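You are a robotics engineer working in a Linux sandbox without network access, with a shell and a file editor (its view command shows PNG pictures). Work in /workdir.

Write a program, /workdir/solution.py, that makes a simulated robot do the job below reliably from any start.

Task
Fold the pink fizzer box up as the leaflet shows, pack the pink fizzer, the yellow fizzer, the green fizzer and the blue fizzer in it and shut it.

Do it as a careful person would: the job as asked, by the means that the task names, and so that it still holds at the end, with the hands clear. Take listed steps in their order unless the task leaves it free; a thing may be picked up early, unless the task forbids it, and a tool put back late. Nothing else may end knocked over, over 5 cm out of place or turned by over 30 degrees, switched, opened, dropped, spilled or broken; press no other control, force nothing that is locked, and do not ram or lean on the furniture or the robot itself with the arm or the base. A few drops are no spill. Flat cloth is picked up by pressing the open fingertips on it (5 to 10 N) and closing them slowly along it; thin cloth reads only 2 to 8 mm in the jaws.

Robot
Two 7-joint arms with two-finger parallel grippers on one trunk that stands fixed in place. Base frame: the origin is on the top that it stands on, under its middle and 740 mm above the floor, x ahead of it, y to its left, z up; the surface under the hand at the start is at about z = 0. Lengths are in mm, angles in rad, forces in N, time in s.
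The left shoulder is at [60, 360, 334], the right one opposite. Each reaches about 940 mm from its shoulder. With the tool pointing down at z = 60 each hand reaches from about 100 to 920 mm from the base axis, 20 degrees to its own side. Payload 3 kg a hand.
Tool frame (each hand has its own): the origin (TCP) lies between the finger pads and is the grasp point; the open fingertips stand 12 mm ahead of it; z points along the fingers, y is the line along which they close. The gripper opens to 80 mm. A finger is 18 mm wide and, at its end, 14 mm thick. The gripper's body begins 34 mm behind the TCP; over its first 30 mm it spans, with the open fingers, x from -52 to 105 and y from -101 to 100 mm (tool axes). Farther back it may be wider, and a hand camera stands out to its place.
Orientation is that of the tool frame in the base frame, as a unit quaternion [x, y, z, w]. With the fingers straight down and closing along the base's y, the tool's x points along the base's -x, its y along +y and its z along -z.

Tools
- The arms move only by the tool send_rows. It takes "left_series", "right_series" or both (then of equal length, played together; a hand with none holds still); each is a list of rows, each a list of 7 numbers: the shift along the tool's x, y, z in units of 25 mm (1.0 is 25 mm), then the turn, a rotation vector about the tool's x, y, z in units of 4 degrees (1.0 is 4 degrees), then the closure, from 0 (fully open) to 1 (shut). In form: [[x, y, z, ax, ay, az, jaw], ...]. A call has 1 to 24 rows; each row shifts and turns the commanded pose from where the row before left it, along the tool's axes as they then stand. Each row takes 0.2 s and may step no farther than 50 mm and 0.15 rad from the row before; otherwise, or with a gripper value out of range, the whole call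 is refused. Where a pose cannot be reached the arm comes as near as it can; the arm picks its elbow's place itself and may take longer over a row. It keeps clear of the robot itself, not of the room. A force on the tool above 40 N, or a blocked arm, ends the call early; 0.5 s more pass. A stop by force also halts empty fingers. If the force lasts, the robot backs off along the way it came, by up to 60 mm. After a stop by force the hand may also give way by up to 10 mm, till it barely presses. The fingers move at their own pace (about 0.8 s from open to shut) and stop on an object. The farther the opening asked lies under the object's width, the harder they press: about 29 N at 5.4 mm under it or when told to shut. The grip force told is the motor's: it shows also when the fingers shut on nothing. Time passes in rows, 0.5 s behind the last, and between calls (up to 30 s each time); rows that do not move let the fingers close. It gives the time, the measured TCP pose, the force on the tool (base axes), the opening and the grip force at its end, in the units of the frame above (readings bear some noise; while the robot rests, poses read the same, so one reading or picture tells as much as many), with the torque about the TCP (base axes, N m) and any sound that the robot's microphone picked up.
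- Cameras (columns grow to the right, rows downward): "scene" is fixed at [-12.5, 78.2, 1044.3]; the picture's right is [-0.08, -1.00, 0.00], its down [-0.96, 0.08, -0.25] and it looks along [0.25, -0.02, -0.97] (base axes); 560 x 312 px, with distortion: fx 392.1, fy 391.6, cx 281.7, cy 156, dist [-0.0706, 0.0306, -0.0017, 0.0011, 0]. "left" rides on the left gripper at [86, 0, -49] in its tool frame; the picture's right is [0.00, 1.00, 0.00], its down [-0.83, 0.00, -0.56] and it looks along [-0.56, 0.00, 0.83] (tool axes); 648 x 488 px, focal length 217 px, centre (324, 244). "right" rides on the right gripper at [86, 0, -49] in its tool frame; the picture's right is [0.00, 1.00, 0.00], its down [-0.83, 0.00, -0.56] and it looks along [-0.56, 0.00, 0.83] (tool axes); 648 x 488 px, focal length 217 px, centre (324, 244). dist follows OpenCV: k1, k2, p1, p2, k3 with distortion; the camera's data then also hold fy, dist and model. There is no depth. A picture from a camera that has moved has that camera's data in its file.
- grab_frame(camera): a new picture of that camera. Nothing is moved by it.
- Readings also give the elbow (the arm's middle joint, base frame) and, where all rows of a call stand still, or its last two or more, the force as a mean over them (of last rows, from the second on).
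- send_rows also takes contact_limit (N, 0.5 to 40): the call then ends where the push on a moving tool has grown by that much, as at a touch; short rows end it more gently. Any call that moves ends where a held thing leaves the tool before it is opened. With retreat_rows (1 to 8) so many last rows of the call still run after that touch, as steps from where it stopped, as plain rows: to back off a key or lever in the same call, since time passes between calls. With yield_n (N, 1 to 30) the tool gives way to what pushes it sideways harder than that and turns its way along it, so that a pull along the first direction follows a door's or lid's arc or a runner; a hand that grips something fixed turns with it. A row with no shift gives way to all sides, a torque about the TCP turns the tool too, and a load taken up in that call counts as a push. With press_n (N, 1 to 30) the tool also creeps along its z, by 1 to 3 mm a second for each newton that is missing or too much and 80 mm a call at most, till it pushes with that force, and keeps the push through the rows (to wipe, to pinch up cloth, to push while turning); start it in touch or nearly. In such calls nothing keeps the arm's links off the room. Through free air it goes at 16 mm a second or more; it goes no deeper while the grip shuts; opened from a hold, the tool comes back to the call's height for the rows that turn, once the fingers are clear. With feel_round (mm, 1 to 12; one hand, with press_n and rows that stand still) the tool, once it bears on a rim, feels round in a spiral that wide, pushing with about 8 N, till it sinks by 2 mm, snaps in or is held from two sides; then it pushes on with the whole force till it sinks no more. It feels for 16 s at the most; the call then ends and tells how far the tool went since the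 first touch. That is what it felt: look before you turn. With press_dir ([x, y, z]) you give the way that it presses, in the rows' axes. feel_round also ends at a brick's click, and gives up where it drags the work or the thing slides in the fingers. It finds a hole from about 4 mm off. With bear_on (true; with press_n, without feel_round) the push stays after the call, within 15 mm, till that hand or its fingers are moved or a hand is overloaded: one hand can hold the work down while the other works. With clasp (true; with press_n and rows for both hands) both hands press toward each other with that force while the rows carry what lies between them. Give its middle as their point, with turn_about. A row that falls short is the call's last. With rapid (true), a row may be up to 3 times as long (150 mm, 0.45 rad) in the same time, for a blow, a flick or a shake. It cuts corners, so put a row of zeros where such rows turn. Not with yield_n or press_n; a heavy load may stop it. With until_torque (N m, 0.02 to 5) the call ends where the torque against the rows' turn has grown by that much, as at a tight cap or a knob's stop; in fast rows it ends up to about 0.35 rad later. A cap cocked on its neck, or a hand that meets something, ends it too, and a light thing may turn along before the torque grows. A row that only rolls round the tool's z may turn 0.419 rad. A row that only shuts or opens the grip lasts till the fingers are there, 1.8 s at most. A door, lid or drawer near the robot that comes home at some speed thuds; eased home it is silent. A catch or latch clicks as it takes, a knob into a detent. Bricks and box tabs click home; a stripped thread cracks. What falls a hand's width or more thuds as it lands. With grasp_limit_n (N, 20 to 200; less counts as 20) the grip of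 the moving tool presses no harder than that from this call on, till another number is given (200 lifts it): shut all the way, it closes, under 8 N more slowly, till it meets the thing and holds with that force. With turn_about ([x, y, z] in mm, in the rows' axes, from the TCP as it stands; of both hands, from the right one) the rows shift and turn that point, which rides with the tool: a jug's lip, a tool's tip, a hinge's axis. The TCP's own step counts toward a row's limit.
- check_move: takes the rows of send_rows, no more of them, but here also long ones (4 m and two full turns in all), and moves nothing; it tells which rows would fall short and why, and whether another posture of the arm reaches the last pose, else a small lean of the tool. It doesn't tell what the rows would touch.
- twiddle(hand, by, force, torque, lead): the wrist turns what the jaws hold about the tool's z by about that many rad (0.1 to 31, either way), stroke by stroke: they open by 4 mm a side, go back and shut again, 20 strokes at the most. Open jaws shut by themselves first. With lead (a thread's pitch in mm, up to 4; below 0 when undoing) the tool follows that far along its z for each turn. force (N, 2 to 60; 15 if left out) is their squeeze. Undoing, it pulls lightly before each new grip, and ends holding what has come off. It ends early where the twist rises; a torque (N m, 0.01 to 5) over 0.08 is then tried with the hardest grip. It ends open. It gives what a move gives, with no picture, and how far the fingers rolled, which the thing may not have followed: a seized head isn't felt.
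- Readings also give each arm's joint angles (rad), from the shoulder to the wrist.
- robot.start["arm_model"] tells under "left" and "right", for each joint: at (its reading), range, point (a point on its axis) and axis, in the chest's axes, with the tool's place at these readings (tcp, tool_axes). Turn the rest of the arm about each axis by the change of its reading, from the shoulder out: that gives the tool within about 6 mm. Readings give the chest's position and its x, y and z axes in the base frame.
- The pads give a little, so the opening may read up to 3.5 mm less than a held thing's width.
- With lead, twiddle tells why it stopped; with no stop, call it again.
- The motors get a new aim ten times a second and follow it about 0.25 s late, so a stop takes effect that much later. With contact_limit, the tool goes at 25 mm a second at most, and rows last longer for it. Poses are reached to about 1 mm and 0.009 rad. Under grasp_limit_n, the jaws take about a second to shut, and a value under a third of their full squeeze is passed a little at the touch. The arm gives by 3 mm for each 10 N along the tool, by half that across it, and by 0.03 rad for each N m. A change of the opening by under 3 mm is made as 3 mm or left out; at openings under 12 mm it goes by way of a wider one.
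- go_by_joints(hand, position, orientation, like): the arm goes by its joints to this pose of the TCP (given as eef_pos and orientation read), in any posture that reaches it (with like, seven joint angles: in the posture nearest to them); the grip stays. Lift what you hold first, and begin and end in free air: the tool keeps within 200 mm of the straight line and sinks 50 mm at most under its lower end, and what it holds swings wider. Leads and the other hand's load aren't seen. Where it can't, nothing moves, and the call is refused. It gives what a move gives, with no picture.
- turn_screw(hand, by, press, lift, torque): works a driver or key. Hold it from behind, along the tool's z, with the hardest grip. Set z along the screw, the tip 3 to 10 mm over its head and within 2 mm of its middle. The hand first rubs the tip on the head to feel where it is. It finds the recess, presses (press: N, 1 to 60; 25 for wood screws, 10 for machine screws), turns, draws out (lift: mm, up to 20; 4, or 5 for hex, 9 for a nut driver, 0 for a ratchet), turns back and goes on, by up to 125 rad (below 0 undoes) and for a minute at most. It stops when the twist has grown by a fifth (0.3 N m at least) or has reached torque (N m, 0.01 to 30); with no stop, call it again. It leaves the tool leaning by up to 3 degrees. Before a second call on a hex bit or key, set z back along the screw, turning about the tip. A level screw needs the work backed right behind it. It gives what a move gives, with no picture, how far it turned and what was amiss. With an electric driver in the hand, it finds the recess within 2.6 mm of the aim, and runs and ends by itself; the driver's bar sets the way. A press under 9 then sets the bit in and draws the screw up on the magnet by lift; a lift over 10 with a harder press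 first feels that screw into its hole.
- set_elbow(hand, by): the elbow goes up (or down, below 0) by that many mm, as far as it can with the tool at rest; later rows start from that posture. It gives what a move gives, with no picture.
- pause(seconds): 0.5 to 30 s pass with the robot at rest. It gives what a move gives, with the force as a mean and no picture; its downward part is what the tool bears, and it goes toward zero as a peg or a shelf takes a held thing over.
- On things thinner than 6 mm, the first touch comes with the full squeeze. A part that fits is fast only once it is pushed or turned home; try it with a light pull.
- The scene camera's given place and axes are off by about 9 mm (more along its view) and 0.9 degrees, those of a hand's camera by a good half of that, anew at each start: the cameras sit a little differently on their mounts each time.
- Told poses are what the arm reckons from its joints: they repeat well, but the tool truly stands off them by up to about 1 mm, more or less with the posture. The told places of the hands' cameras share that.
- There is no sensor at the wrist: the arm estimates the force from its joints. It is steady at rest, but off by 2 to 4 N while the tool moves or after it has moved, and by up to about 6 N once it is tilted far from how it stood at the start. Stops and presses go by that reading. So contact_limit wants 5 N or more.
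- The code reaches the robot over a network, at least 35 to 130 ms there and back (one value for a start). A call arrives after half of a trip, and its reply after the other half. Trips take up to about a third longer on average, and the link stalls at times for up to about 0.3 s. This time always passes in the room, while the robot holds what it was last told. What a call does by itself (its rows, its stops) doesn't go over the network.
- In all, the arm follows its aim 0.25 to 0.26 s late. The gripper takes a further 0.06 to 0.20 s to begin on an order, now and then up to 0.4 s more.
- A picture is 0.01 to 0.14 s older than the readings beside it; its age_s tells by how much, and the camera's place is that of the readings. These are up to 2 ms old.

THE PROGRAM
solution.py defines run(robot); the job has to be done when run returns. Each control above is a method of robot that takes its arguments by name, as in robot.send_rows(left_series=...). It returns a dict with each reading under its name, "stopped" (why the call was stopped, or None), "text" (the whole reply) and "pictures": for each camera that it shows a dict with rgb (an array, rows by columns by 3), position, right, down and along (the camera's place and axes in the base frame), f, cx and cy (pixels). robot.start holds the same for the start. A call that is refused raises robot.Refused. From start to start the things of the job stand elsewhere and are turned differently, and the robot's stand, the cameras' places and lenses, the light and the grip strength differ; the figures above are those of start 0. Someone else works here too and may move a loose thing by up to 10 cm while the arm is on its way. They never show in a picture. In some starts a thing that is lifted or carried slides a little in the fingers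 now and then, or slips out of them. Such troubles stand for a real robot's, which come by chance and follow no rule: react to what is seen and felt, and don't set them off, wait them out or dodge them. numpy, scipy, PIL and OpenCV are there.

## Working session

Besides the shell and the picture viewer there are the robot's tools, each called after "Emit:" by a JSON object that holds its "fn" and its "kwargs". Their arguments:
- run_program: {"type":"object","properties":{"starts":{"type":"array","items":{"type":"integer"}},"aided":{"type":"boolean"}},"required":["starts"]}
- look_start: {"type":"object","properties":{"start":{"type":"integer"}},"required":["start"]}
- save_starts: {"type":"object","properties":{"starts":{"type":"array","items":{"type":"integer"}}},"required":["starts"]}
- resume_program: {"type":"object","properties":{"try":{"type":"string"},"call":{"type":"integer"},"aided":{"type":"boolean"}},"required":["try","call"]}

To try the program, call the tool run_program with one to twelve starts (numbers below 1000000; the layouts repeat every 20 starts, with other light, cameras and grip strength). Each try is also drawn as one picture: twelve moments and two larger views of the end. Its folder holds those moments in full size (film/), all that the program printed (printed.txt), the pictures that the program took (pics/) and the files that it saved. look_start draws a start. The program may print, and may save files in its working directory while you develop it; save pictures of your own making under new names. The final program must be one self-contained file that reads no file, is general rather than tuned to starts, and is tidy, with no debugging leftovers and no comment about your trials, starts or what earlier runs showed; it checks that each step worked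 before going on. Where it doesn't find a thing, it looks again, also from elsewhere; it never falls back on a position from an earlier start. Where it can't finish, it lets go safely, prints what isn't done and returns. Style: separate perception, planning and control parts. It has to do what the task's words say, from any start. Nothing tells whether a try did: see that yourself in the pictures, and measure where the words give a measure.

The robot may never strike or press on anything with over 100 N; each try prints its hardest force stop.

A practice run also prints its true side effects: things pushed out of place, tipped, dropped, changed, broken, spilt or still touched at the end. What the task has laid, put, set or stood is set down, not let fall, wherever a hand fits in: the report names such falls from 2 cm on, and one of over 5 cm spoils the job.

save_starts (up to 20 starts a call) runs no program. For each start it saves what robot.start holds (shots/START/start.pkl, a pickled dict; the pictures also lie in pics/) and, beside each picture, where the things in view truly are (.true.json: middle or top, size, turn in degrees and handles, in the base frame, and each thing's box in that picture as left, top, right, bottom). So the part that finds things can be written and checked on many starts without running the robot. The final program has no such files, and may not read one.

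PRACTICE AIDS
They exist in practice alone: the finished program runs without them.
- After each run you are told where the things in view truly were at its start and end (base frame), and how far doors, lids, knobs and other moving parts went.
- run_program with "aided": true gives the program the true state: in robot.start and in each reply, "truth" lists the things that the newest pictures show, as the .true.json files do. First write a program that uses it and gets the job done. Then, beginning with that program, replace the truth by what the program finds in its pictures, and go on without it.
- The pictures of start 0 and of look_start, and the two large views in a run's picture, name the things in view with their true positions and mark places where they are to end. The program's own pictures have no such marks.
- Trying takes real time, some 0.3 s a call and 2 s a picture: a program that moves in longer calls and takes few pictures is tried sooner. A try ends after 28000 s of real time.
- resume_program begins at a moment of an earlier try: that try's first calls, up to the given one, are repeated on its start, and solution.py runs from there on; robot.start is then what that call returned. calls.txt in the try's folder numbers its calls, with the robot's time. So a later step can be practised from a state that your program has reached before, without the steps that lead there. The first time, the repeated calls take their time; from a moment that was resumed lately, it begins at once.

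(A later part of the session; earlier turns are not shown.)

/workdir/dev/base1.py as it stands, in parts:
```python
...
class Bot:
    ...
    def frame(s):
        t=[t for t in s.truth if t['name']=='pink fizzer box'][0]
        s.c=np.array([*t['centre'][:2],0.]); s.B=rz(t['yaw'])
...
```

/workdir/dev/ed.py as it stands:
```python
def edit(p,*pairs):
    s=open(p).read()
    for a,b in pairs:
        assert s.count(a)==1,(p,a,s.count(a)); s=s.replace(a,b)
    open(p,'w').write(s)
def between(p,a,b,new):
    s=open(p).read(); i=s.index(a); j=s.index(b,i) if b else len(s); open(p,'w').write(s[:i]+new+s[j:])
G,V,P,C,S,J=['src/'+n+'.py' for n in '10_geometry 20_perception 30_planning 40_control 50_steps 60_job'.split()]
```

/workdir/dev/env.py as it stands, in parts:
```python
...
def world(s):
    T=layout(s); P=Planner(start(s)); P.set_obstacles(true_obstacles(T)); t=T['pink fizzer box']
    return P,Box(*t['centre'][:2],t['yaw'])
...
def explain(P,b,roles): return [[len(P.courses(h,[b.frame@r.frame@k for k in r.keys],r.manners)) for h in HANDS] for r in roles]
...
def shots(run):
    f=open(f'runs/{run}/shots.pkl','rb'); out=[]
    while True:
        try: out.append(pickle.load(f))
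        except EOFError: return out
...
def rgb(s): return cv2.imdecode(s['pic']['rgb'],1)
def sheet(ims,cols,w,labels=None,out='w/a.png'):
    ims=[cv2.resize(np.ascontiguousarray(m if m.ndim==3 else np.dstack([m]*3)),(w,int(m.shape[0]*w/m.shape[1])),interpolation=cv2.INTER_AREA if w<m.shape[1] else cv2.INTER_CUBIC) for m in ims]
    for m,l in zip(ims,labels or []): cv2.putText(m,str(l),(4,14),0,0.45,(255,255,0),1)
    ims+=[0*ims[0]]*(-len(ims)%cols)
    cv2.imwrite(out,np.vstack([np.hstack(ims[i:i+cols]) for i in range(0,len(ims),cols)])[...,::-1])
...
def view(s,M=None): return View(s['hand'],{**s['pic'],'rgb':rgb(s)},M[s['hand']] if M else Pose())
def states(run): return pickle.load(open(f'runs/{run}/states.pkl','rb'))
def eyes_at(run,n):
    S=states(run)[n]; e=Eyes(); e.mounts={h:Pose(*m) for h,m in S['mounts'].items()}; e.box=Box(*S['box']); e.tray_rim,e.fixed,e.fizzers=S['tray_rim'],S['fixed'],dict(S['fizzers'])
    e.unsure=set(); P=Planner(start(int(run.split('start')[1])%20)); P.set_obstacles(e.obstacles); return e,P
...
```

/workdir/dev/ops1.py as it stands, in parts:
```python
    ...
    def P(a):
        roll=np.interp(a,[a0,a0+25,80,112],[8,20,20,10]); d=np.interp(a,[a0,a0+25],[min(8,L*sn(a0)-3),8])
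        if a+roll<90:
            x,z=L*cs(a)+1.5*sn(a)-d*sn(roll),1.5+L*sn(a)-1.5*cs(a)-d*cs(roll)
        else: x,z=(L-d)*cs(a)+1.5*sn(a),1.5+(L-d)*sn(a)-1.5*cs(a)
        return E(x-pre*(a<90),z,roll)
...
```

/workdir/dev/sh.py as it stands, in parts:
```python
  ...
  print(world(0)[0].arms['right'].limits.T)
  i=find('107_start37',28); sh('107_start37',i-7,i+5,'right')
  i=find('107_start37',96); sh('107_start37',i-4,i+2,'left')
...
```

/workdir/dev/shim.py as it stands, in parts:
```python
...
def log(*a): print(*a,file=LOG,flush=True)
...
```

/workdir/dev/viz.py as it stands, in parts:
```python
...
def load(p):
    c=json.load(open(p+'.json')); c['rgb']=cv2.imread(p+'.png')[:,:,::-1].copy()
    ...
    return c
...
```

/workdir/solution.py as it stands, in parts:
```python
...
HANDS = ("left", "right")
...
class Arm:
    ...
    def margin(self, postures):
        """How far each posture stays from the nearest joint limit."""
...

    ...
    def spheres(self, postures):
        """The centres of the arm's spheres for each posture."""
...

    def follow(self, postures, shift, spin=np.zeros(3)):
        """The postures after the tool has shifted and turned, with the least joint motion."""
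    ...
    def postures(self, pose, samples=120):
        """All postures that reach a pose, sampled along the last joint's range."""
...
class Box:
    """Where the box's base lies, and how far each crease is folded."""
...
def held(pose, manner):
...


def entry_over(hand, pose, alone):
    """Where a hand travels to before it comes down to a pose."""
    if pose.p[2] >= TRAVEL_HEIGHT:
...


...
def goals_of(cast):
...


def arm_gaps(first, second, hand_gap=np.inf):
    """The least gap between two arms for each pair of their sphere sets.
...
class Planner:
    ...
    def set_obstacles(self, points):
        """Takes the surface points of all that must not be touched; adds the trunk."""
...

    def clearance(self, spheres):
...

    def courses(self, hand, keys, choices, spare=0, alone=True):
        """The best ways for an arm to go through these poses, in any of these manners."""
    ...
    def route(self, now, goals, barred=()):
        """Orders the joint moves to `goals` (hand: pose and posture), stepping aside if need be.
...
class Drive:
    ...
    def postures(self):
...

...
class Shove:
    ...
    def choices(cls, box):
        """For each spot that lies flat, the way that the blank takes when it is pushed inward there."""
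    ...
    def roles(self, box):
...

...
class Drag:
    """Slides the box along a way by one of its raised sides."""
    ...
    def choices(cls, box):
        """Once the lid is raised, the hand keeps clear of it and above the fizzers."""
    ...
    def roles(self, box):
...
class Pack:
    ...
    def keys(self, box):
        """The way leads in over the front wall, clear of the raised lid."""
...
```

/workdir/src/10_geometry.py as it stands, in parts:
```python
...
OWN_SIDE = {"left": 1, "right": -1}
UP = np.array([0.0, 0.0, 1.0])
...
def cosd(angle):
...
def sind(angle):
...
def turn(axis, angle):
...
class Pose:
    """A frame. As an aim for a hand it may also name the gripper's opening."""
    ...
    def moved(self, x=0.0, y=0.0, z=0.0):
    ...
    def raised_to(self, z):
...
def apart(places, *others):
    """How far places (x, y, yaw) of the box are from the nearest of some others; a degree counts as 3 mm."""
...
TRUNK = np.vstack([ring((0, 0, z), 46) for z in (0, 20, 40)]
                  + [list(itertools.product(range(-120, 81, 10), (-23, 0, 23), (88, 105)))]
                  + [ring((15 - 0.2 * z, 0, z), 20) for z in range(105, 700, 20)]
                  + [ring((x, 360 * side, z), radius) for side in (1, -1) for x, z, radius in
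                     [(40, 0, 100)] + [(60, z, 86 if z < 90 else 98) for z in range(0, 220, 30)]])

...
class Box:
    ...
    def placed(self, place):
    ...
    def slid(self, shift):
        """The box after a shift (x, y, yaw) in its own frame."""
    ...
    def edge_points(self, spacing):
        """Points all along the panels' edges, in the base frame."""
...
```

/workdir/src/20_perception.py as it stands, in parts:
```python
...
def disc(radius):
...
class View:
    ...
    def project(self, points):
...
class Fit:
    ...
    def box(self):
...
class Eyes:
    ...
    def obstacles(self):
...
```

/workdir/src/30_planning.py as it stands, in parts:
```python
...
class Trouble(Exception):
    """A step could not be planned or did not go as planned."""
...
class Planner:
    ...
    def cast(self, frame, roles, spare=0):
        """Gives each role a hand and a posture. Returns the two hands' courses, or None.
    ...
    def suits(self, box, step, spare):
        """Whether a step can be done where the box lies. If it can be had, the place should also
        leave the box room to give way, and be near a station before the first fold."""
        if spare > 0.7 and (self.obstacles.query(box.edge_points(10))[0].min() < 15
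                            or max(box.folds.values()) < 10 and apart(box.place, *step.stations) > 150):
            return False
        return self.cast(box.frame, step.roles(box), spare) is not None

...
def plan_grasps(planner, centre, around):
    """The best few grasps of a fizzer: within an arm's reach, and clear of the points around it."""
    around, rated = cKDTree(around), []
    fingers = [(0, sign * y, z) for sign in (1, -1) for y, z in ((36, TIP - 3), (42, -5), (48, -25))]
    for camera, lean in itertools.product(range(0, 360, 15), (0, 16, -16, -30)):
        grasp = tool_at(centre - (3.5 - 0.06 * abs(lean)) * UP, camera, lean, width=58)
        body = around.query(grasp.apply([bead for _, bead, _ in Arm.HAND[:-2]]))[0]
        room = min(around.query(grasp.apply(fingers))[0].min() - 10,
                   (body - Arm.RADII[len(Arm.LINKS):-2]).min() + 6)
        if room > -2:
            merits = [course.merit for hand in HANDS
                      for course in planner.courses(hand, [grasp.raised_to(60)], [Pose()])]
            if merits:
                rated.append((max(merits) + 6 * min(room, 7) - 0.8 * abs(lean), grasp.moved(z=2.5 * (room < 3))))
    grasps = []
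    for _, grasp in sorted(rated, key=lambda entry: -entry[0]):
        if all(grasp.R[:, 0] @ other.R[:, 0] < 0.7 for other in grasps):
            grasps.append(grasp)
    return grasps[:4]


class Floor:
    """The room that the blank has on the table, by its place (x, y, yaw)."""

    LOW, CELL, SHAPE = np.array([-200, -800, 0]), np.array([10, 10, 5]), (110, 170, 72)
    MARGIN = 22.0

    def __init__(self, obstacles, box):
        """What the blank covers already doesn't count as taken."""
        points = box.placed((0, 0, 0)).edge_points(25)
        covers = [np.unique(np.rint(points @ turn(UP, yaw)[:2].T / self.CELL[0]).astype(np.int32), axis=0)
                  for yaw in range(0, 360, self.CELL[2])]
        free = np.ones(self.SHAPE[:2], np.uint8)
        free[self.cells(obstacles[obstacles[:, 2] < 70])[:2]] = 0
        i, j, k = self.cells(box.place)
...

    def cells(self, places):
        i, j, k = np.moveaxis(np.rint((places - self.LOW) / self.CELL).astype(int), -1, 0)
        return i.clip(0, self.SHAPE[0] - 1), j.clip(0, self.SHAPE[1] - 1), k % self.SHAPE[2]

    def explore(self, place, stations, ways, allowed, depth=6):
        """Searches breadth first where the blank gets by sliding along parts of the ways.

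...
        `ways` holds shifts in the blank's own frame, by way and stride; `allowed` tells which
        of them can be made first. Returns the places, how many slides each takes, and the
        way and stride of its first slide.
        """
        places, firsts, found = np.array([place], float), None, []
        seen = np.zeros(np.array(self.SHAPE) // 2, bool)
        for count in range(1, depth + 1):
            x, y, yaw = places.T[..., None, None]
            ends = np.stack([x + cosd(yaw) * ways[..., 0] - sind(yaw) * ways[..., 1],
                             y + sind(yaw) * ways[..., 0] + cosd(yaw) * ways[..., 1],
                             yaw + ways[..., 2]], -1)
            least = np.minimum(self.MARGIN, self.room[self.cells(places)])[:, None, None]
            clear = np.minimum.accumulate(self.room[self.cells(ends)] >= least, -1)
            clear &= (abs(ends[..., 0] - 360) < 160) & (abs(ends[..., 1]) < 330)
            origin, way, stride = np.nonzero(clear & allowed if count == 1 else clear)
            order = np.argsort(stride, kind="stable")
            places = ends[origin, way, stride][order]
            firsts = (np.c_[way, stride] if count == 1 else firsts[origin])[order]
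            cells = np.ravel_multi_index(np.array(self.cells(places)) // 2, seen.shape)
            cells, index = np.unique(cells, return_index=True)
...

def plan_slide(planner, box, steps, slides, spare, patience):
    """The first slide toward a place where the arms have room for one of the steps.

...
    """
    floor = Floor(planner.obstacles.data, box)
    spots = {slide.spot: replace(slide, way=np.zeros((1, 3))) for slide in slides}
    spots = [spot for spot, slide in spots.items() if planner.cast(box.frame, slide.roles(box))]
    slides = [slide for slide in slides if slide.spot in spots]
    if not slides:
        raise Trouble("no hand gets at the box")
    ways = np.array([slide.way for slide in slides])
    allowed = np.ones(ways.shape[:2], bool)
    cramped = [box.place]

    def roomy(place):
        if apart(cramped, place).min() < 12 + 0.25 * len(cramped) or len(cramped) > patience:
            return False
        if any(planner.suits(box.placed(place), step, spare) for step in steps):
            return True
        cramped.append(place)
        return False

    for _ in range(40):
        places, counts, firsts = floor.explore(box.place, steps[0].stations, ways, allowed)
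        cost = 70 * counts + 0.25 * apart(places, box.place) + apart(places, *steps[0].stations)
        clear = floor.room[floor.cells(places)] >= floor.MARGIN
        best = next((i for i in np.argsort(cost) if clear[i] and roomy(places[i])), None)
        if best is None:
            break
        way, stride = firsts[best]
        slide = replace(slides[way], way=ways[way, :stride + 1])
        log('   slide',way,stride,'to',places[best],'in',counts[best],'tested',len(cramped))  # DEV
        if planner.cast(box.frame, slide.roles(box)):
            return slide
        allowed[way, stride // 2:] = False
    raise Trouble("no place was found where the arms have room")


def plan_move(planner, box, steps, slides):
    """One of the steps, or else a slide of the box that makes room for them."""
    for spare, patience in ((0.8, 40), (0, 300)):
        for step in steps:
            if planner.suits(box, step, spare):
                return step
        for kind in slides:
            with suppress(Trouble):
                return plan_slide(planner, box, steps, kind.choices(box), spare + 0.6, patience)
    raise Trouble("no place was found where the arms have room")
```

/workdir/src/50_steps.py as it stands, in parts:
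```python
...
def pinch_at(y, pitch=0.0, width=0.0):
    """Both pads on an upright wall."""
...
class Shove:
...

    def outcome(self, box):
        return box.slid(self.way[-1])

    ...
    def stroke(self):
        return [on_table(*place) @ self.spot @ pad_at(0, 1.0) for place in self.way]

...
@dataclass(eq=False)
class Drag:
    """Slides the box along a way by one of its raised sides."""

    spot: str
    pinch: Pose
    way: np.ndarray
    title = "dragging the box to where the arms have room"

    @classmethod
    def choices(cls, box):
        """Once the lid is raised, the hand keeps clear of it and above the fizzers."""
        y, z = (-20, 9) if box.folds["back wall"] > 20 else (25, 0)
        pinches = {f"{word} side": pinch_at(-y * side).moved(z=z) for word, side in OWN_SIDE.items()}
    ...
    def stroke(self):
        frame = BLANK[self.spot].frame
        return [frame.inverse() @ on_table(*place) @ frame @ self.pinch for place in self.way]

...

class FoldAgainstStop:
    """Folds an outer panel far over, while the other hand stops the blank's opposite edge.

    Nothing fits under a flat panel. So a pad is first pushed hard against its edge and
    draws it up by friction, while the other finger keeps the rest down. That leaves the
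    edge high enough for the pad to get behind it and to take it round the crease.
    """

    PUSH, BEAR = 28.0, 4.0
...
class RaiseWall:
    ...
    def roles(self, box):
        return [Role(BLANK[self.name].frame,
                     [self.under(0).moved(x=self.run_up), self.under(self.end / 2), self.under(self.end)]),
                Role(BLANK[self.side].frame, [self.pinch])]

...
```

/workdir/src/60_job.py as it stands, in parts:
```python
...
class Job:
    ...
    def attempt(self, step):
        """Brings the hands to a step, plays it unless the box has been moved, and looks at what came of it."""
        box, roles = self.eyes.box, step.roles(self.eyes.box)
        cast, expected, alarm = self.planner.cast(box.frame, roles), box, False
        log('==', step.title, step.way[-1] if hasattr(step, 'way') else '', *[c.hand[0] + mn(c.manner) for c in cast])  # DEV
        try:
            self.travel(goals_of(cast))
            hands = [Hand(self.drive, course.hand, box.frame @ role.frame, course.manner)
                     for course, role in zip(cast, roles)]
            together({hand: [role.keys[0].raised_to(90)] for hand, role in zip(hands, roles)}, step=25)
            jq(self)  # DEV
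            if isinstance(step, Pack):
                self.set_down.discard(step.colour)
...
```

View /workdir/w/a.png

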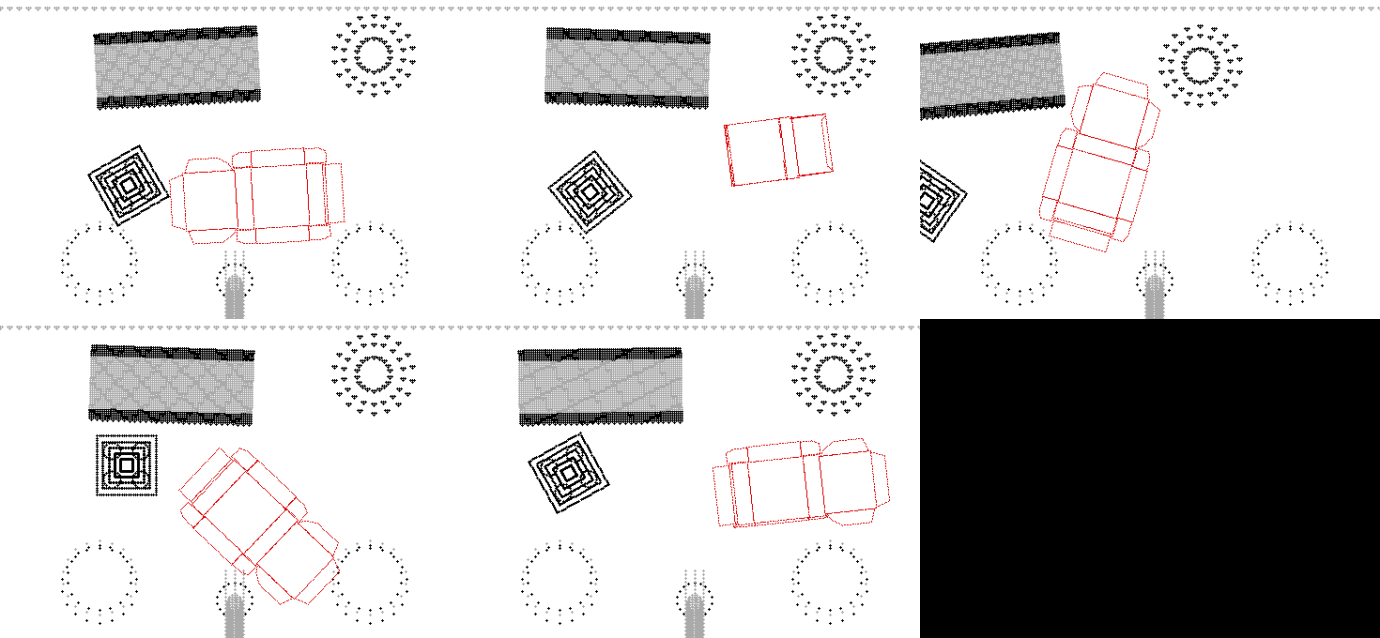

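```bash
cd /workdir; grep -l -i -E "drag|slide" dev/*.py runs/0[0-3]*/solution.py 2>/dev/null | head -20; grep -n -i -A14 -E "def (drag|slide)" dev/ops1.py dev/base1.py dev/e[2-9].py | head -50; grep -i -h -E "drag|slid" runs/00*/printed.txt runs/01*/printed.txt runs/0[01]*/log.txt 2>/dev/null| head -12 | cut -c1-200; cat > dev/t.py <<'E'
from env import *
pl,f,O=pickle.load(open('w/fail19.pkl','rb')); P,_=world(19); P.set_obstacles(O); b=Box(*pl,f)
x=replace(Drag.choices(b)[0],way=np.zeros((1,3))); r=x.roles(b)[0]; keys=[b.frame@r.frame@k for k in r.keys]; print(keys[0].p,explain(P,b,[r]),[len(P.idle[h]) for h in HANDS])
for c in P.courses('left',keys,r.manners)[:3]:
    print(c.entry.p,[(int(arm_gaps(c.spheres,o.spheres).min()),int(o.merit),int(P.route(P.watching,goals_of((c,o)))[1])) for o in P.idle['right']])
E
python3 dev/t.py
```

```text
dev/fail.py
runs/015_start13/solution.py
runs/016_start13/solution.py
runs/017_start2/solution.py
runs/018_start2/solution.py
dragged  l[-220.8 -159.2  287.6] F[-0.9 -1.4  1. ] r[-4.  29.2 97.7] F[ 0.3 -1.8 -1.1] box[324.0, -12.0, 2.0]/-127/0
[ 216.3 -256.7   28. ] [[0, 0]] [20, 19]
```

```bash
cd /workdir; grep -n -i -B8 -A4 "dragged" runs/015_start13/solution.py | cut -c1-220 | tail -30; cat runs/015_start13/printed.txt | head -8 | cut -c1-200; grep -n -i -A12 "def drag" runs/017_start2/solution.py | cut -c1-200; cat >> dev/t.py <<'E'
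for m in r.manners:
    arm=P.arms['left']; e=entry_over('left',keys[0],True); q=arm.postures(held(e,m),90); q=q[(abs(q[:,0]-.8)<1.7)&(abs(q[:,2])<1.3)&(abs(q[:,4])<1.75)]
    print(e.p,len(q),np.array2string(q[::max(1,len(q)//3)],precision=2))
    if len(q):
        q2=arm.follow(q,keys[0].p-e.p); print(arm.margin(q2).round(2),P.clearance(arm.spheres(q2)),P.clearance(arm.spheres(q)))
E
python3 dev/t.py
```

```text
99-    for a in [4,8,12,16,20,25,30,top]:
100-        b.go(h,[at(o2+r*(u*cs(a)+Z*sn(a)),R,A)],step=1.5); b.st('a%g'%a,h,A)
101-    b.shift(h,u*25,step=8); b.st('released',h,A)
102-def run(robot):
103-    b=Bot(robot)
104-    b.go('right',[([330,-260,300],rz(90)@DOWN)])
105-    b.go('left',[([330,260,300],rz(-90)@DOWN)])
106-    b.look('scene'); b.frame(); log([t['name'][16:] for t in b.truth])
107:    drag(b,'right',(0,30),90,(340,-20),135); b.st('dragged')
108-    park(b,'right')
109-    hold(b,'left',(-70,0),180,10); b.st('hold')
110-    crack(b,'right',(81.5,0),0,43.5,1,'Rs')
111-    up(b,'right'); park(b,'left'); b.frame()
89:def drag(b,h,xy,cam,c,fd):
90-    hold(b,h,xy,cam,P=12)
91-    p,R=b.aim(h); b.c=np.array([*c,0.]); b.B=rz(fd+90)
92-    b.go(h,[(p,R)],step=1,ang=0.01); up(b,h); b.frame()
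93-def crack(b,h,o,az,L,side,name,w=40,N=17,top=38):
94-    u=U(az); o=np.array([*o,0.]); A=(0,side*w/2,12); R=ori(az+90*side,0,side*np.degrees(3.6/(w+14))); b.jaw[h]=1-w/80
95-    turn_to(b,h,*at(o+u*(L+5)+100*Z,R,A)); b.go(h,[at(o+u*(L+5)+5*Z,R,A)],step=25)
96-    push=N/K+max(0,N-7)/K
97-    b.go(h,[at(o+u*(L+3),R,A),at(o+u*(L-push),R,A)],step=1.5); b.st('push',None,A)
98-    o2=o+u*((b.local(h,A)-o)@u-L); r=L-N/K
99-    for a in [4,8,12,16,20,25,30,top]:
100-        b.go(h,[at(o2+r*(u*cs(a)+Z*sn(a)),R,A)],step=1.5); b.st('a%g'%a,h,A)
101-    b.shift(h,u*25,step=8); b.st('released',h,A)
[ 216.3 -256.7   28. ] [[0, 0]] [20, 19]
[ 280.  -189.1  250. ] 10 [[ 1.91  0.29 -0.76  2.    0.25  0.94 -3.58]
 [ 1.07  0.22  0.13  2.01 -0.04  0.92 -3.39]
 [ 0.35  0.34  0.9   2.   -0.32  0.95 -3.2 ]
 [ 0.07  0.56  1.24  1.97 -0.62  1.06 -3.  ]]
[0.  0.1 0.3 0.5 0.6 0.7 0.8 0.8 0.8 0.7] [-4.2  3.   3.   3.   3.   3.   3.   3.   3.   3. ] [inf inf inf inf inf inf inf inf inf inf]
[ 280.  -189.1  250. ] 14 [[ 2.31  0.57 -1.25  1.97  0.63  1.06 -0.69]
 [ 1.88  0.28 -0.73  2.    0.23  0.94 -0.43]
 [ 0.72  0.24  0.5   2.01 -0.14  0.92 -0.17]
 [ 0.13  0.49  1.17  1.98 -0.53  1.02  0.08]]
[0.7 0.8 0.8 0.9 0.9 1.  1.  1.  0.9 0.9 0.9 0.8 0.8 0.7] [-18.1 -16.3 -13.7  -9.6  -2.9   3.    3.    3.    3.    3.    3.    3.    3.    3. ] [inf inf inf inf inf inf inf inf inf inf inf inf inf inf]
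```

```bash
cd /workdir; cat > dev/t.py <<'E'
exec(open('dev/ed.py').read())
edit(G,("86 if z < 90 else 98","82 if z < 90 else 93"))
between(P,"    MARGIN = 22.0\n","    def cells",'''
    def __init__(self, obstacles, box, margin):
        """Below zero, `margin` lets the blank brush past things. What it covers already counts as free."""
        points, cell = box.placed((0, 0, 0)).edge_points(25), self.CELL[0]
        covers = [np.unique(np.rint(points @ turn(UP, yaw)[:2].T / cell).astype(int), axis=0)
                  for yaw in range(0, 360, self.CELL[2])]
        taken = np.zeros(self.SHAPE[:2], np.uint8)
        taken[self.cells(obstacles[obstacles[:, 2] < 70])[:2]] = 1
        if margin < 0:
            taken = cv2.erode(np.uint8(ndimage.binary_fill_holes(cv2.dilate(taken, disc(2)))), disc(3))
        i, j, k = self.cells(box.place)
        cv2.fillConvexPoly(taken, cv2.convexHull(np.int32(covers[k][:, ::-1] + (j, i))), 0)
        distance = np.pad(ndimage.distance_transform_edt(1 - taken) * cell, 32)
        self.room = np.dstack([np.min([distance[i:i + self.SHAPE[0], j:j + self.SHAPE[1]] for i, j in cover + 32], 0)
                               for cover in covers])
        self.margin = max(margin, cell)

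''')
edit(P,("np.minimum(self.MARGIN,","np.minimum(self.margin,"),(">= floor.MARGIN",">= floor.margin"),
 ("def plan_slide(planner, box, steps, slides, spare, patience):","def plan_slide(planner, floor, box, steps, slides, spare, patience):"),
 ("    floor = Floor(planner.obstacles.data, box)\n    spots = {","    spots = {"),
 ("if planner.cast(box.frame, slide.roles(box))]","if planner.cast(box.frame, slide.roles(box), min(spare, 0))]"),
 ("planner.suits(box.placed(place), step, spare)","planner.suits(box.placed(place), step, spare + 0.6)"),
 ("        if planner.cast(box.frame, slide.roles(box)):","        if planner.cast(box.frame, slide.roles(box), min(spare, 0)):"),
 ("*step.stations) > 150","*step.stations) > 100 - 40 * spare"),
 ("[grasp.raised_to(60)], [Pose()])]","[grasp.raised_to(60), grasp.raised_to(80)], [Pose()])]"),
 ("if apart(cramped, place).min() <","if apart(place, *cramped) <"))
between(P,'    """One of the steps, or else',None,'''    """One of the steps, or else a slide of the box that makes room for them; with less to spare if need be."""
    for spare, margin, patience in ((0.8, 22, 40), (0.8, 10, 40), (0, 10, 200), (-0.7, -10, 300)):
        for step in steps:
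            if planner.suits(box, step, spare):
                return step
        floor = Floor(planner.obstacles.data, box, margin)
        for kind in slides:
            with suppress(Trouble):
                return plan_slide(planner, floor, box, steps, kind.choices(box), spare, patience)
    raise Trouble("no place was found where the arms have room")


''')
edit(J,("        cast, expected, alarm = self.planner.cast(box.frame, roles), box, False\n","        cast = self.planner.cast(box.frame, roles) or self.planner.cast(box.frame, roles, -0.7)\n        expected, alarm = box, False\n"))
between(S,"    spot: str\n","    def outcome",'''    side: str
    spot: Pose
    way: np.ndarray
    title = "dragging the box to where the arms have room"

    @classmethod
    def choices(cls, box):
        """Once the lid is raised, the hand keeps clear of it and above the fizzers."""
        offsets, z = ((-20,), 9) if box.folds["back wall"] > 20 else ((25, -25), 0)
        spots = [(f"{word} side", pinch_at(-y * side).moved(z=z)) for y in offsets for word, side in OWN_SIDE.items()]
        shifts = np.array([shift for shift in itertools.product(range(-2, 3), repeat=3)
                           if np.gcd.reduce(shift) == 1])
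        shifts = shifts / np.linalg.norm(shifts, axis=1)[:, None] * (18, 18, 6)
        return [cls(side, spot, np.outer(np.arange(1, 17), shift))
                for side, spot in spots if box.folds[side] > 50 for shift in shifts]

''')
s=open(S).read(); i=s.index("class Drag"); j=s.index("class FoldAgainstStop")
s=s[:i]+s[i:j].replace("BLANK[self.spot]","BLANK[self.side]").replace("self.pinch","self.spot")+s[j:]; open(S,'w').write(s)
E
python3 dev/t.py; cd dev; time python3 dry.py "range(20)" 5 | sort -n
```

```text
 0  27s n16 ssssRs Ls dRs RFe LBe dRBe dLFe dfw dRo ddRw dLw Rw dfl dbw ddPa Pa Pa Pa Sh 
 1  24s n16 ssRs sLs dRs RFe LBe dRBe dLFe dfw Ro dddRw dLw Rw dfl dbw ddPa Pa Pa Pa dSh 
 2  17s n12 sssLs sRs Ls RFe LBe dRBe LFe fw dRo dRw dLw Rw dfl dbw dPa Pa Pa Pa dSh 
 3  16s n10 ssLs Rs Ls dRFe LBe dRBe LFe fw dRo dLw Rw Lw dfl dbw dPa Pa Pa Pa dSh 
 4  19s n12 sssssLs Rs Ls RFe LBe dRBe dLFe fw dRo dLw Rw Lw dfl dbw dPa Pa Pa Pa Sh 
 5  45s n15 sssssssLs Rs dLs dRFe RBe LFe LBe fw dRo dLw Rw Lw dfl dbw dPa! Pa Pa Pa dSh 
 6  23s n12 ssLs Rs dLs RFe LFe LBe RBe fw dRo ddLw Rw Lw dddfl dbw dPa Pa Pa Pa dSh 
 7  19s n10 sLs Rs dLs RFe LBe dRBe dLFe fw dRo dLw Rw Lw dfl dbw dPa Pa Pa Pa dSh 
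 8  20s n10 ssLs Rs dLs RFe LBe dRBe LFe fw dRo dLw Rw Lw dfl dbw dPa Pa Pa Pa dSh 
 9  20s n12 sssLs Rs Ls RFe RBe LFe LBe fw dRo ddLw Rw Lw dfl dbw ddPa Pa Pa Pa ddSh 
10  21s n11 ssssLs sRs Ls RFe dRBe LFe LBe fw dRo dRw Lw Rw dfl dbw dPa Pa Pa Pa Sh 
11  14s n6 sLs Rs Ls RFe RBe LFe LBe fw dRo dRw Lw Rw dfl dbw dPa Pa Pa Pa Sh 
12  20s n8 sssLs Rs Ls RFe RBe LFe LBe fw Ro dLw Rw Lw dfl dbw dPa Pa Pa Pa dSh 
13  17s n8 sRs Ls Rs RFe RBe LFe LBe dfw Ro dLw Rw Lw ddfl dbw dPa Pa Pa Pa dSh 
14  26s n12 sssLs Rs Ls LBe dRFe LFe dRBe fw dRo dRw dLw Rw dfl dbw dPa Pa Pa Pa dSh 
15  59s n24 ssssssssRs sLs ddRs dRBe dLFe dddddRFe LBe fw dRo dRw dLw Rw dddfl bw Pa Pa! Pa Pa Sh 
16  18s n10 sLs Rs dLs LBe dRFe dRBe LFe dfw Ro dLw dRw Lw dfl dbw dPa Pa Pa Pa Sh 
17  19s n3 ssRs! sFAIL at [222.8 -27.2 133.2]: no place was found w
18  17s n10 ssLs Rs Ls dRFe RBe LFe LBe ddfw Ro dLw Rw Lw dfl dbw dPa Pa Pa Pa dSh 
19  20s n12 sssLs Rs Ls RFe LBe ddRBe LFe fw dRo dRw dLw Rw dfl ddbw Pa Pa Pa Pa dSh 
real	3m54.502s
user	7m32.816s
sys	0m3.307s
```

```bash
cd /workdir; cat > dev/t.py <<'E'
exec(open('dev/ed.py').read())
between(P,"    def explore(self","def plan_move",'''    def explore(self, place, stations, ways, barred, depth=6):
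        """Searches breadth first where the blank gets by sliding along parts of the ways.

        It goes on from the places nearest to the `stations` and from a sample of the others.
        `ways` holds shifts in the blank's own frame, by way and stride; `barred` holds places, each
        with a mask of the shifts that can't be made near it. Returns the places found and, for
        each, the way and stride of all its slides.
        """
        places, paths, found, trails = np.array([place], float), np.zeros((1, 0, 2), int), [], []
        seen = np.zeros(np.array(self.SHAPE) // 2, bool)
        for _ in range(depth):
            x, y, yaw = places.T[..., None, None]
            ends = np.stack([x + cosd(yaw) * ways[..., 0] - sind(yaw) * ways[..., 1],
                             y + sind(yaw) * ways[..., 0] + cosd(yaw) * ways[..., 1],
                             yaw + ways[..., 2]], -1)
            least = np.minimum(self.margin, self.room[self.cells(places)])[:, None, None]
            clear = np.minimum.accumulate(self.room[self.cells(ends)] >= least, -1)
            clear &= (abs(ends[..., 0] - 360) < 160) & (abs(ends[..., 1]) < 330)
            for near, mask in barred:
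                clear[apart(places, near) < (45 if found else 1)] &= ~mask
            stride, origin, way = np.nonzero(np.moveaxis(clear, 2, 0))
            cells = np.ravel_multi_index(np.array(self.cells(ends[origin, way, stride])) // 2, seen.shape)
            cells, new = np.unique(cells, return_index=True)
            new = new[~seen.flat[cells]]
            seen.flat[cells] = True
            places = ends[origin[new], way[new], stride[new]]
            paths = np.hstack([paths[origin[new]], np.c_[way, stride][new, None]])
            found.append(places)
            trails += list(paths)
            order, beam = np.argsort(apart(places, *stations)), 600000 // ways.size
            order = np.r_[order[:beam], order[beam::1 + len(order) // beam]]
            places, paths = places[order], paths[order]
        return np.vstack(found), trails


def plan_slide(planner, floor, box, steps, slides, spare, patience):
    """The first of the slides that lead to a place where the arms have room for one of the steps, or None.

    It tries so many places at the most, beginning at the steps' stations.
    """
    def playable(slide, at, way=np.zeros((1, 3))):
        return planner.cast(at.frame, replace(slide, way=way).roles(at), min(spare, 0)) is not None

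    def roomy(place):
        if apart(place, *cramped) < 12 + 0.25 * len(cramped) or len(cramped) > patience:
            return False
        if any(planner.suits(box.placed(place), step, spare + 0.6) for step in steps):
            return True
        cramped.append(place)
        return False

    def snag_in(trail):
        at, mask = box, np.zeros(ways.shape[:2], bool)
        for way, stride in trail:
            if not playable(slides[way], at, ways[way, :stride + 1]):
                mask[way, 2 * stride // 3:] = True
                if not playable(slides[way], at):
                    mask[[slide.spot is slides[way].spot for slide in slides]] = True
                return at.place, mask
            at = at.slid(ways[way, stride])
        return None

    ways, stations, cramped, barred = np.array([slide.way for slide in slides]), steps[0].stations, [box.place], []
    while len(barred) < 60:
        places, trails = floor.explore(box.place, stations, ways, barred)
        cost = [70 * len(trail) for trail in trails] + 0.25 * apart(places, box.place) + apart(places, *stations)
        clear = floor.room[floor.cells(places)] >= floor.margin
        best = next((i for i in np.argsort(cost) if clear[i] and roomy(places[i])), None)
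        if best is None:
            break
        barred.append(snag_in(trails[best]))
        if barred[-1] is None:
            way, stride = trails[best][0]
            log('   slide',way,stride,'to',places[best],'in',len(trails[best]),'tested',len(cramped),len(barred),'level',spare,floor.margin)  # DEV
            return replace(slides[way], way=ways[way, :stride + 1])
    return None


''')
edit(P,('''        for kind in slides:
            with suppress(Trouble):
                return plan_slide(planner, floor, box, steps, kind.choices(box), spare, patience)
''','''        for slides in filter(None, [kind.choices(box) for kind in kinds]):
            slide = plan_slide(planner, floor, box, steps, slides, spare, patience)
            if slide:
                return slide
'''),("def plan_move(planner, box, steps, slides):","def plan_move(planner, box, steps, kinds):"))
E
python3 dev/t.py; cd dev; for sd in 0 100; do SEED=$sd python3 dry.py "[15,17,0,1,5,10]" 5 | sort -n; done; cat ../w/dry17.log | head
```

```text
 0  22s n14 sssLs Rs Ls dRBe LFe dLBe dRFe fw Ro dddLw Rw dLw dfl dbw dPa Pa Pa Pa dSh 
 1  24s n16 ssRs sLs dRs RFe LBe dRBe dLFe dfw Ro dddRw dLw Rw dfl dbw ddPa Pa Pa Pa dSh 
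 5  30s n13 ssssLs Rs Ls dRFe LBe dRBe LFe fw dRo dRw dLw Rw dfl dbw dPa! Pa Pa Pa dSh 
10  11s n11 ssssLs sRs Ls RFe dRBe LFe LBe fw dRo dRw Lw Rw dfl dbw dPa Pa Pa Pa Sh 
15  33s n17 ssssssssLs sRs dLs LBe dRFe RBe LFe fw ddRo dRw dLw Rw dfl dbw Pa Pa! Pa Pa Sh 
17  51s n16 ssssssssLs Rs dLs RFe LBe dRBe LFe fw dRo dRw dLw Rw dfl dbw Pa! Pa Pa Pa dSh 
 0  17s n13 sssLs Rs Ls RFe LBe dRBe LFe dfw dRo ddRw dLw Rw dfl dbw dPa Pa Pa Pa dSh 
 1  20s n15 ssRs sLs dRs RFe LBe dRBe dLFe dfw dRo ddRw dLw Rw dfl dbw dPa Pa Pa Pa dSh 
 5  30s n15 ssssLs sRs dLs RFe LBe dRBe LFe fw dRo dRw ddLw Rw dfl dbw dPa! Pa Pa Pa dSh 
10  13s n10 sssLs Rs Ls RFe LBe dRBe dLFe fw dRo dLw Rw Lw dfl dbw dPa Pa Pa Pa Sh 
15  28s n18 sssssssssLs sRs dLs RFe LBe dRBe LFe fw dRo dLw dRw dLw dfl dbw Pa Pa! Pa Pa Sh 
17  67s n15 sssRs! ssssLs Rs dRFe RBe LBe dLFe fw dRo dRw dLw Rw dfl dbw Pa! Pa Pa Pa dSh 
look t=0 n=0 box=325,-126,2/110/0
   slide 13 0 to [ 318.  -185.2  170.1] in 5 tested 9 7 level 0.8 22
   slide 13 3 to [304.  -80.9 121. ] in 1 tested 2 2 level 0 10
   slide 15 1 to [ 315.  -195.   179.5] in 5 tested 16 9 level 0.8 22
   slide 11 5 to [ 329.3 -191.4  176.1] in 3 tested 1 1 level -0.7 10
   slide 6 1 to [ 303.6 -185.3  175.1] in 3 tested 1 1 level 0.8 22
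   slide 0 15 to [ 323.7 -188.   179. ] in 2 tested 1 1 level -0.7 10
   slide 4 13 to [ 299.2 -186.6  177.5] in 1 tested 1 1 level 0.8 22
   slide 5 2 to [ 320.8 -166.9  186.9] in 1 tested 1 1 level 0.8 22
   slide 65 0 to [ 314.7 -160.1  191. ] in 1 tested 1 1 level 0.8 22
```

```bash
cd /workdir; cat > dev/t.py <<'E'
from env import *
ims=[]
for run,c in (('107_start40',(20,0)),('107_start49',(70,-320)),('107_start37',(70,-320))):
    e,P=eyes_at(run,min(states(run))); S=[s for s in shots(run) if s['tag']=='survey']
    V=[view(s,e.mounts) for s in S]; c=np.array([*c,0.])
    V=sorted(V,key=lambda v:np.abs((v.project(c)-(324,244))/(324,244)).max())[:2]
    for v in V:
        p=v.project(c); k=3.5; M=np.array([[k,0,230-k*p[0]],[0,k,230-k*p[1]]]); im=cv2.warpAffine(v.rgb.astype(np.uint8),M,(460,460),flags=cv2.INTER_CUBIC)
        for q in v.project(TRUNK[TRUNK[:,2]==0]): cv2.circle(im,(M@(*q,1)).astype(int).tolist(),2,(0,255,0),-1)
        for q in v.project(e.box.edge_points(8)): cv2.circle(im,(M@(*q,1)).astype(int).tolist(),1,(0,0,255),-1)
        ims.append(im)
sheet(ims[::2]+ims[1::2],3,460)
E
python3 dev/t.py; grep -E "^seen|^==|shoved" runs/107_start40/log.txt | head -12 | cut -c1-150
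```

```text
seen n=17 1.00 (264,-108,48) | err [-0.8  0.7  0.1]
== shoving the blank to where the arms have room [154.4  54.3  38.7] lc ra
  shoved l[122.3 -42.4   3.7] w80 F[-3 -1 -1] box=335,53,2/76/0
seen n=32 0.99 (334,53,75) | err [-0.8  0.8 -0.2]
== shoving the blank to where the arms have room [-134.8   26.3  -22.1] la ra
  shoved l[-62.3 -19.6   3.4] w80 F[ 2  1 -1] box=268,-65,2/53/0
seen n=47 0.97 (267,-64,53) | err [-0.4  0.7  0.4]
== shoving the blank to where the arms have room [146.7  48.3  36.4] lc ra
  shoved l[111.1 -47.    3.2] w80 F[0 1 0] box=316,84,2/88/0
seen n=62 0.98 (315,84,87) | err [-0.8  0.9 -0.4]
== shoving the blank to where the arms have room [-130.4   37.3  -31.9] la ra
  shoved l[-88.1 -54.2   3.2] w80 F[2 0 0] box=260,-40,2/59/0
```

View /workdir/w/a.png

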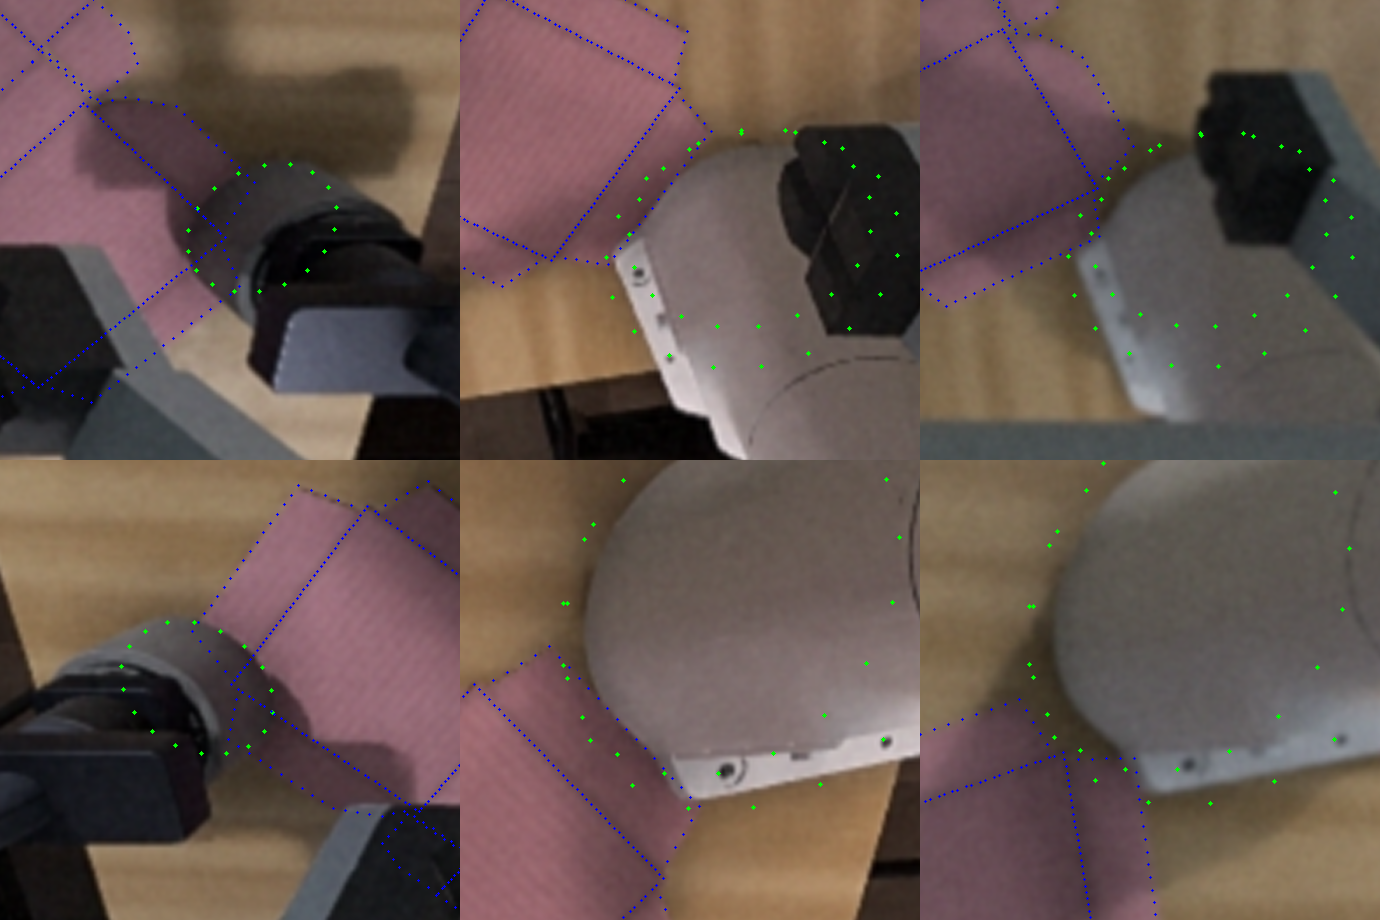

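```bash
cd /workdir; cat > dev/t.py <<'E'
exec(open('dev/ed.py').read())
edit(G,("[(40, 0, 100)] + [(60, z, 82 if z < 90 else 93)","[(36, 0, 94)] + [(60, z, 72 if z < 90 else 93)"))
E
python3 dev/t.py; (cd dev; for sd in 0 100; do SEED=$sd python3 dry.py "[15,17]" 3 | sort -n; done); : > dev/f1.py; sh dev/mk f1
```

```text
15  18s n13 ssssLs sRs dLs RFe LBe dRBe LFe fw dRo dRw dLw dRw dfl dbw Pa Pa! Pa Pa Sh 
17  54s n13 sRs! ssssLs Rs RFe LBe dRBe LFe fw dRo dRw dLw Rw dfl dbw dPa Pa Pa Pa dSh 
15  22s n13 ssssLs ssRs dLs RFe LBe dRBe LFe fw dRo dLw dRw Lw dfl bw Pa Pa! Pa Pa dSh 
17  41s n14 sRs! sssLs Rs dRFe LBe dRBe dLFe fw dRo dRw dLw Rw dfl dbw dPa Pa Pa Pa dSh 
```

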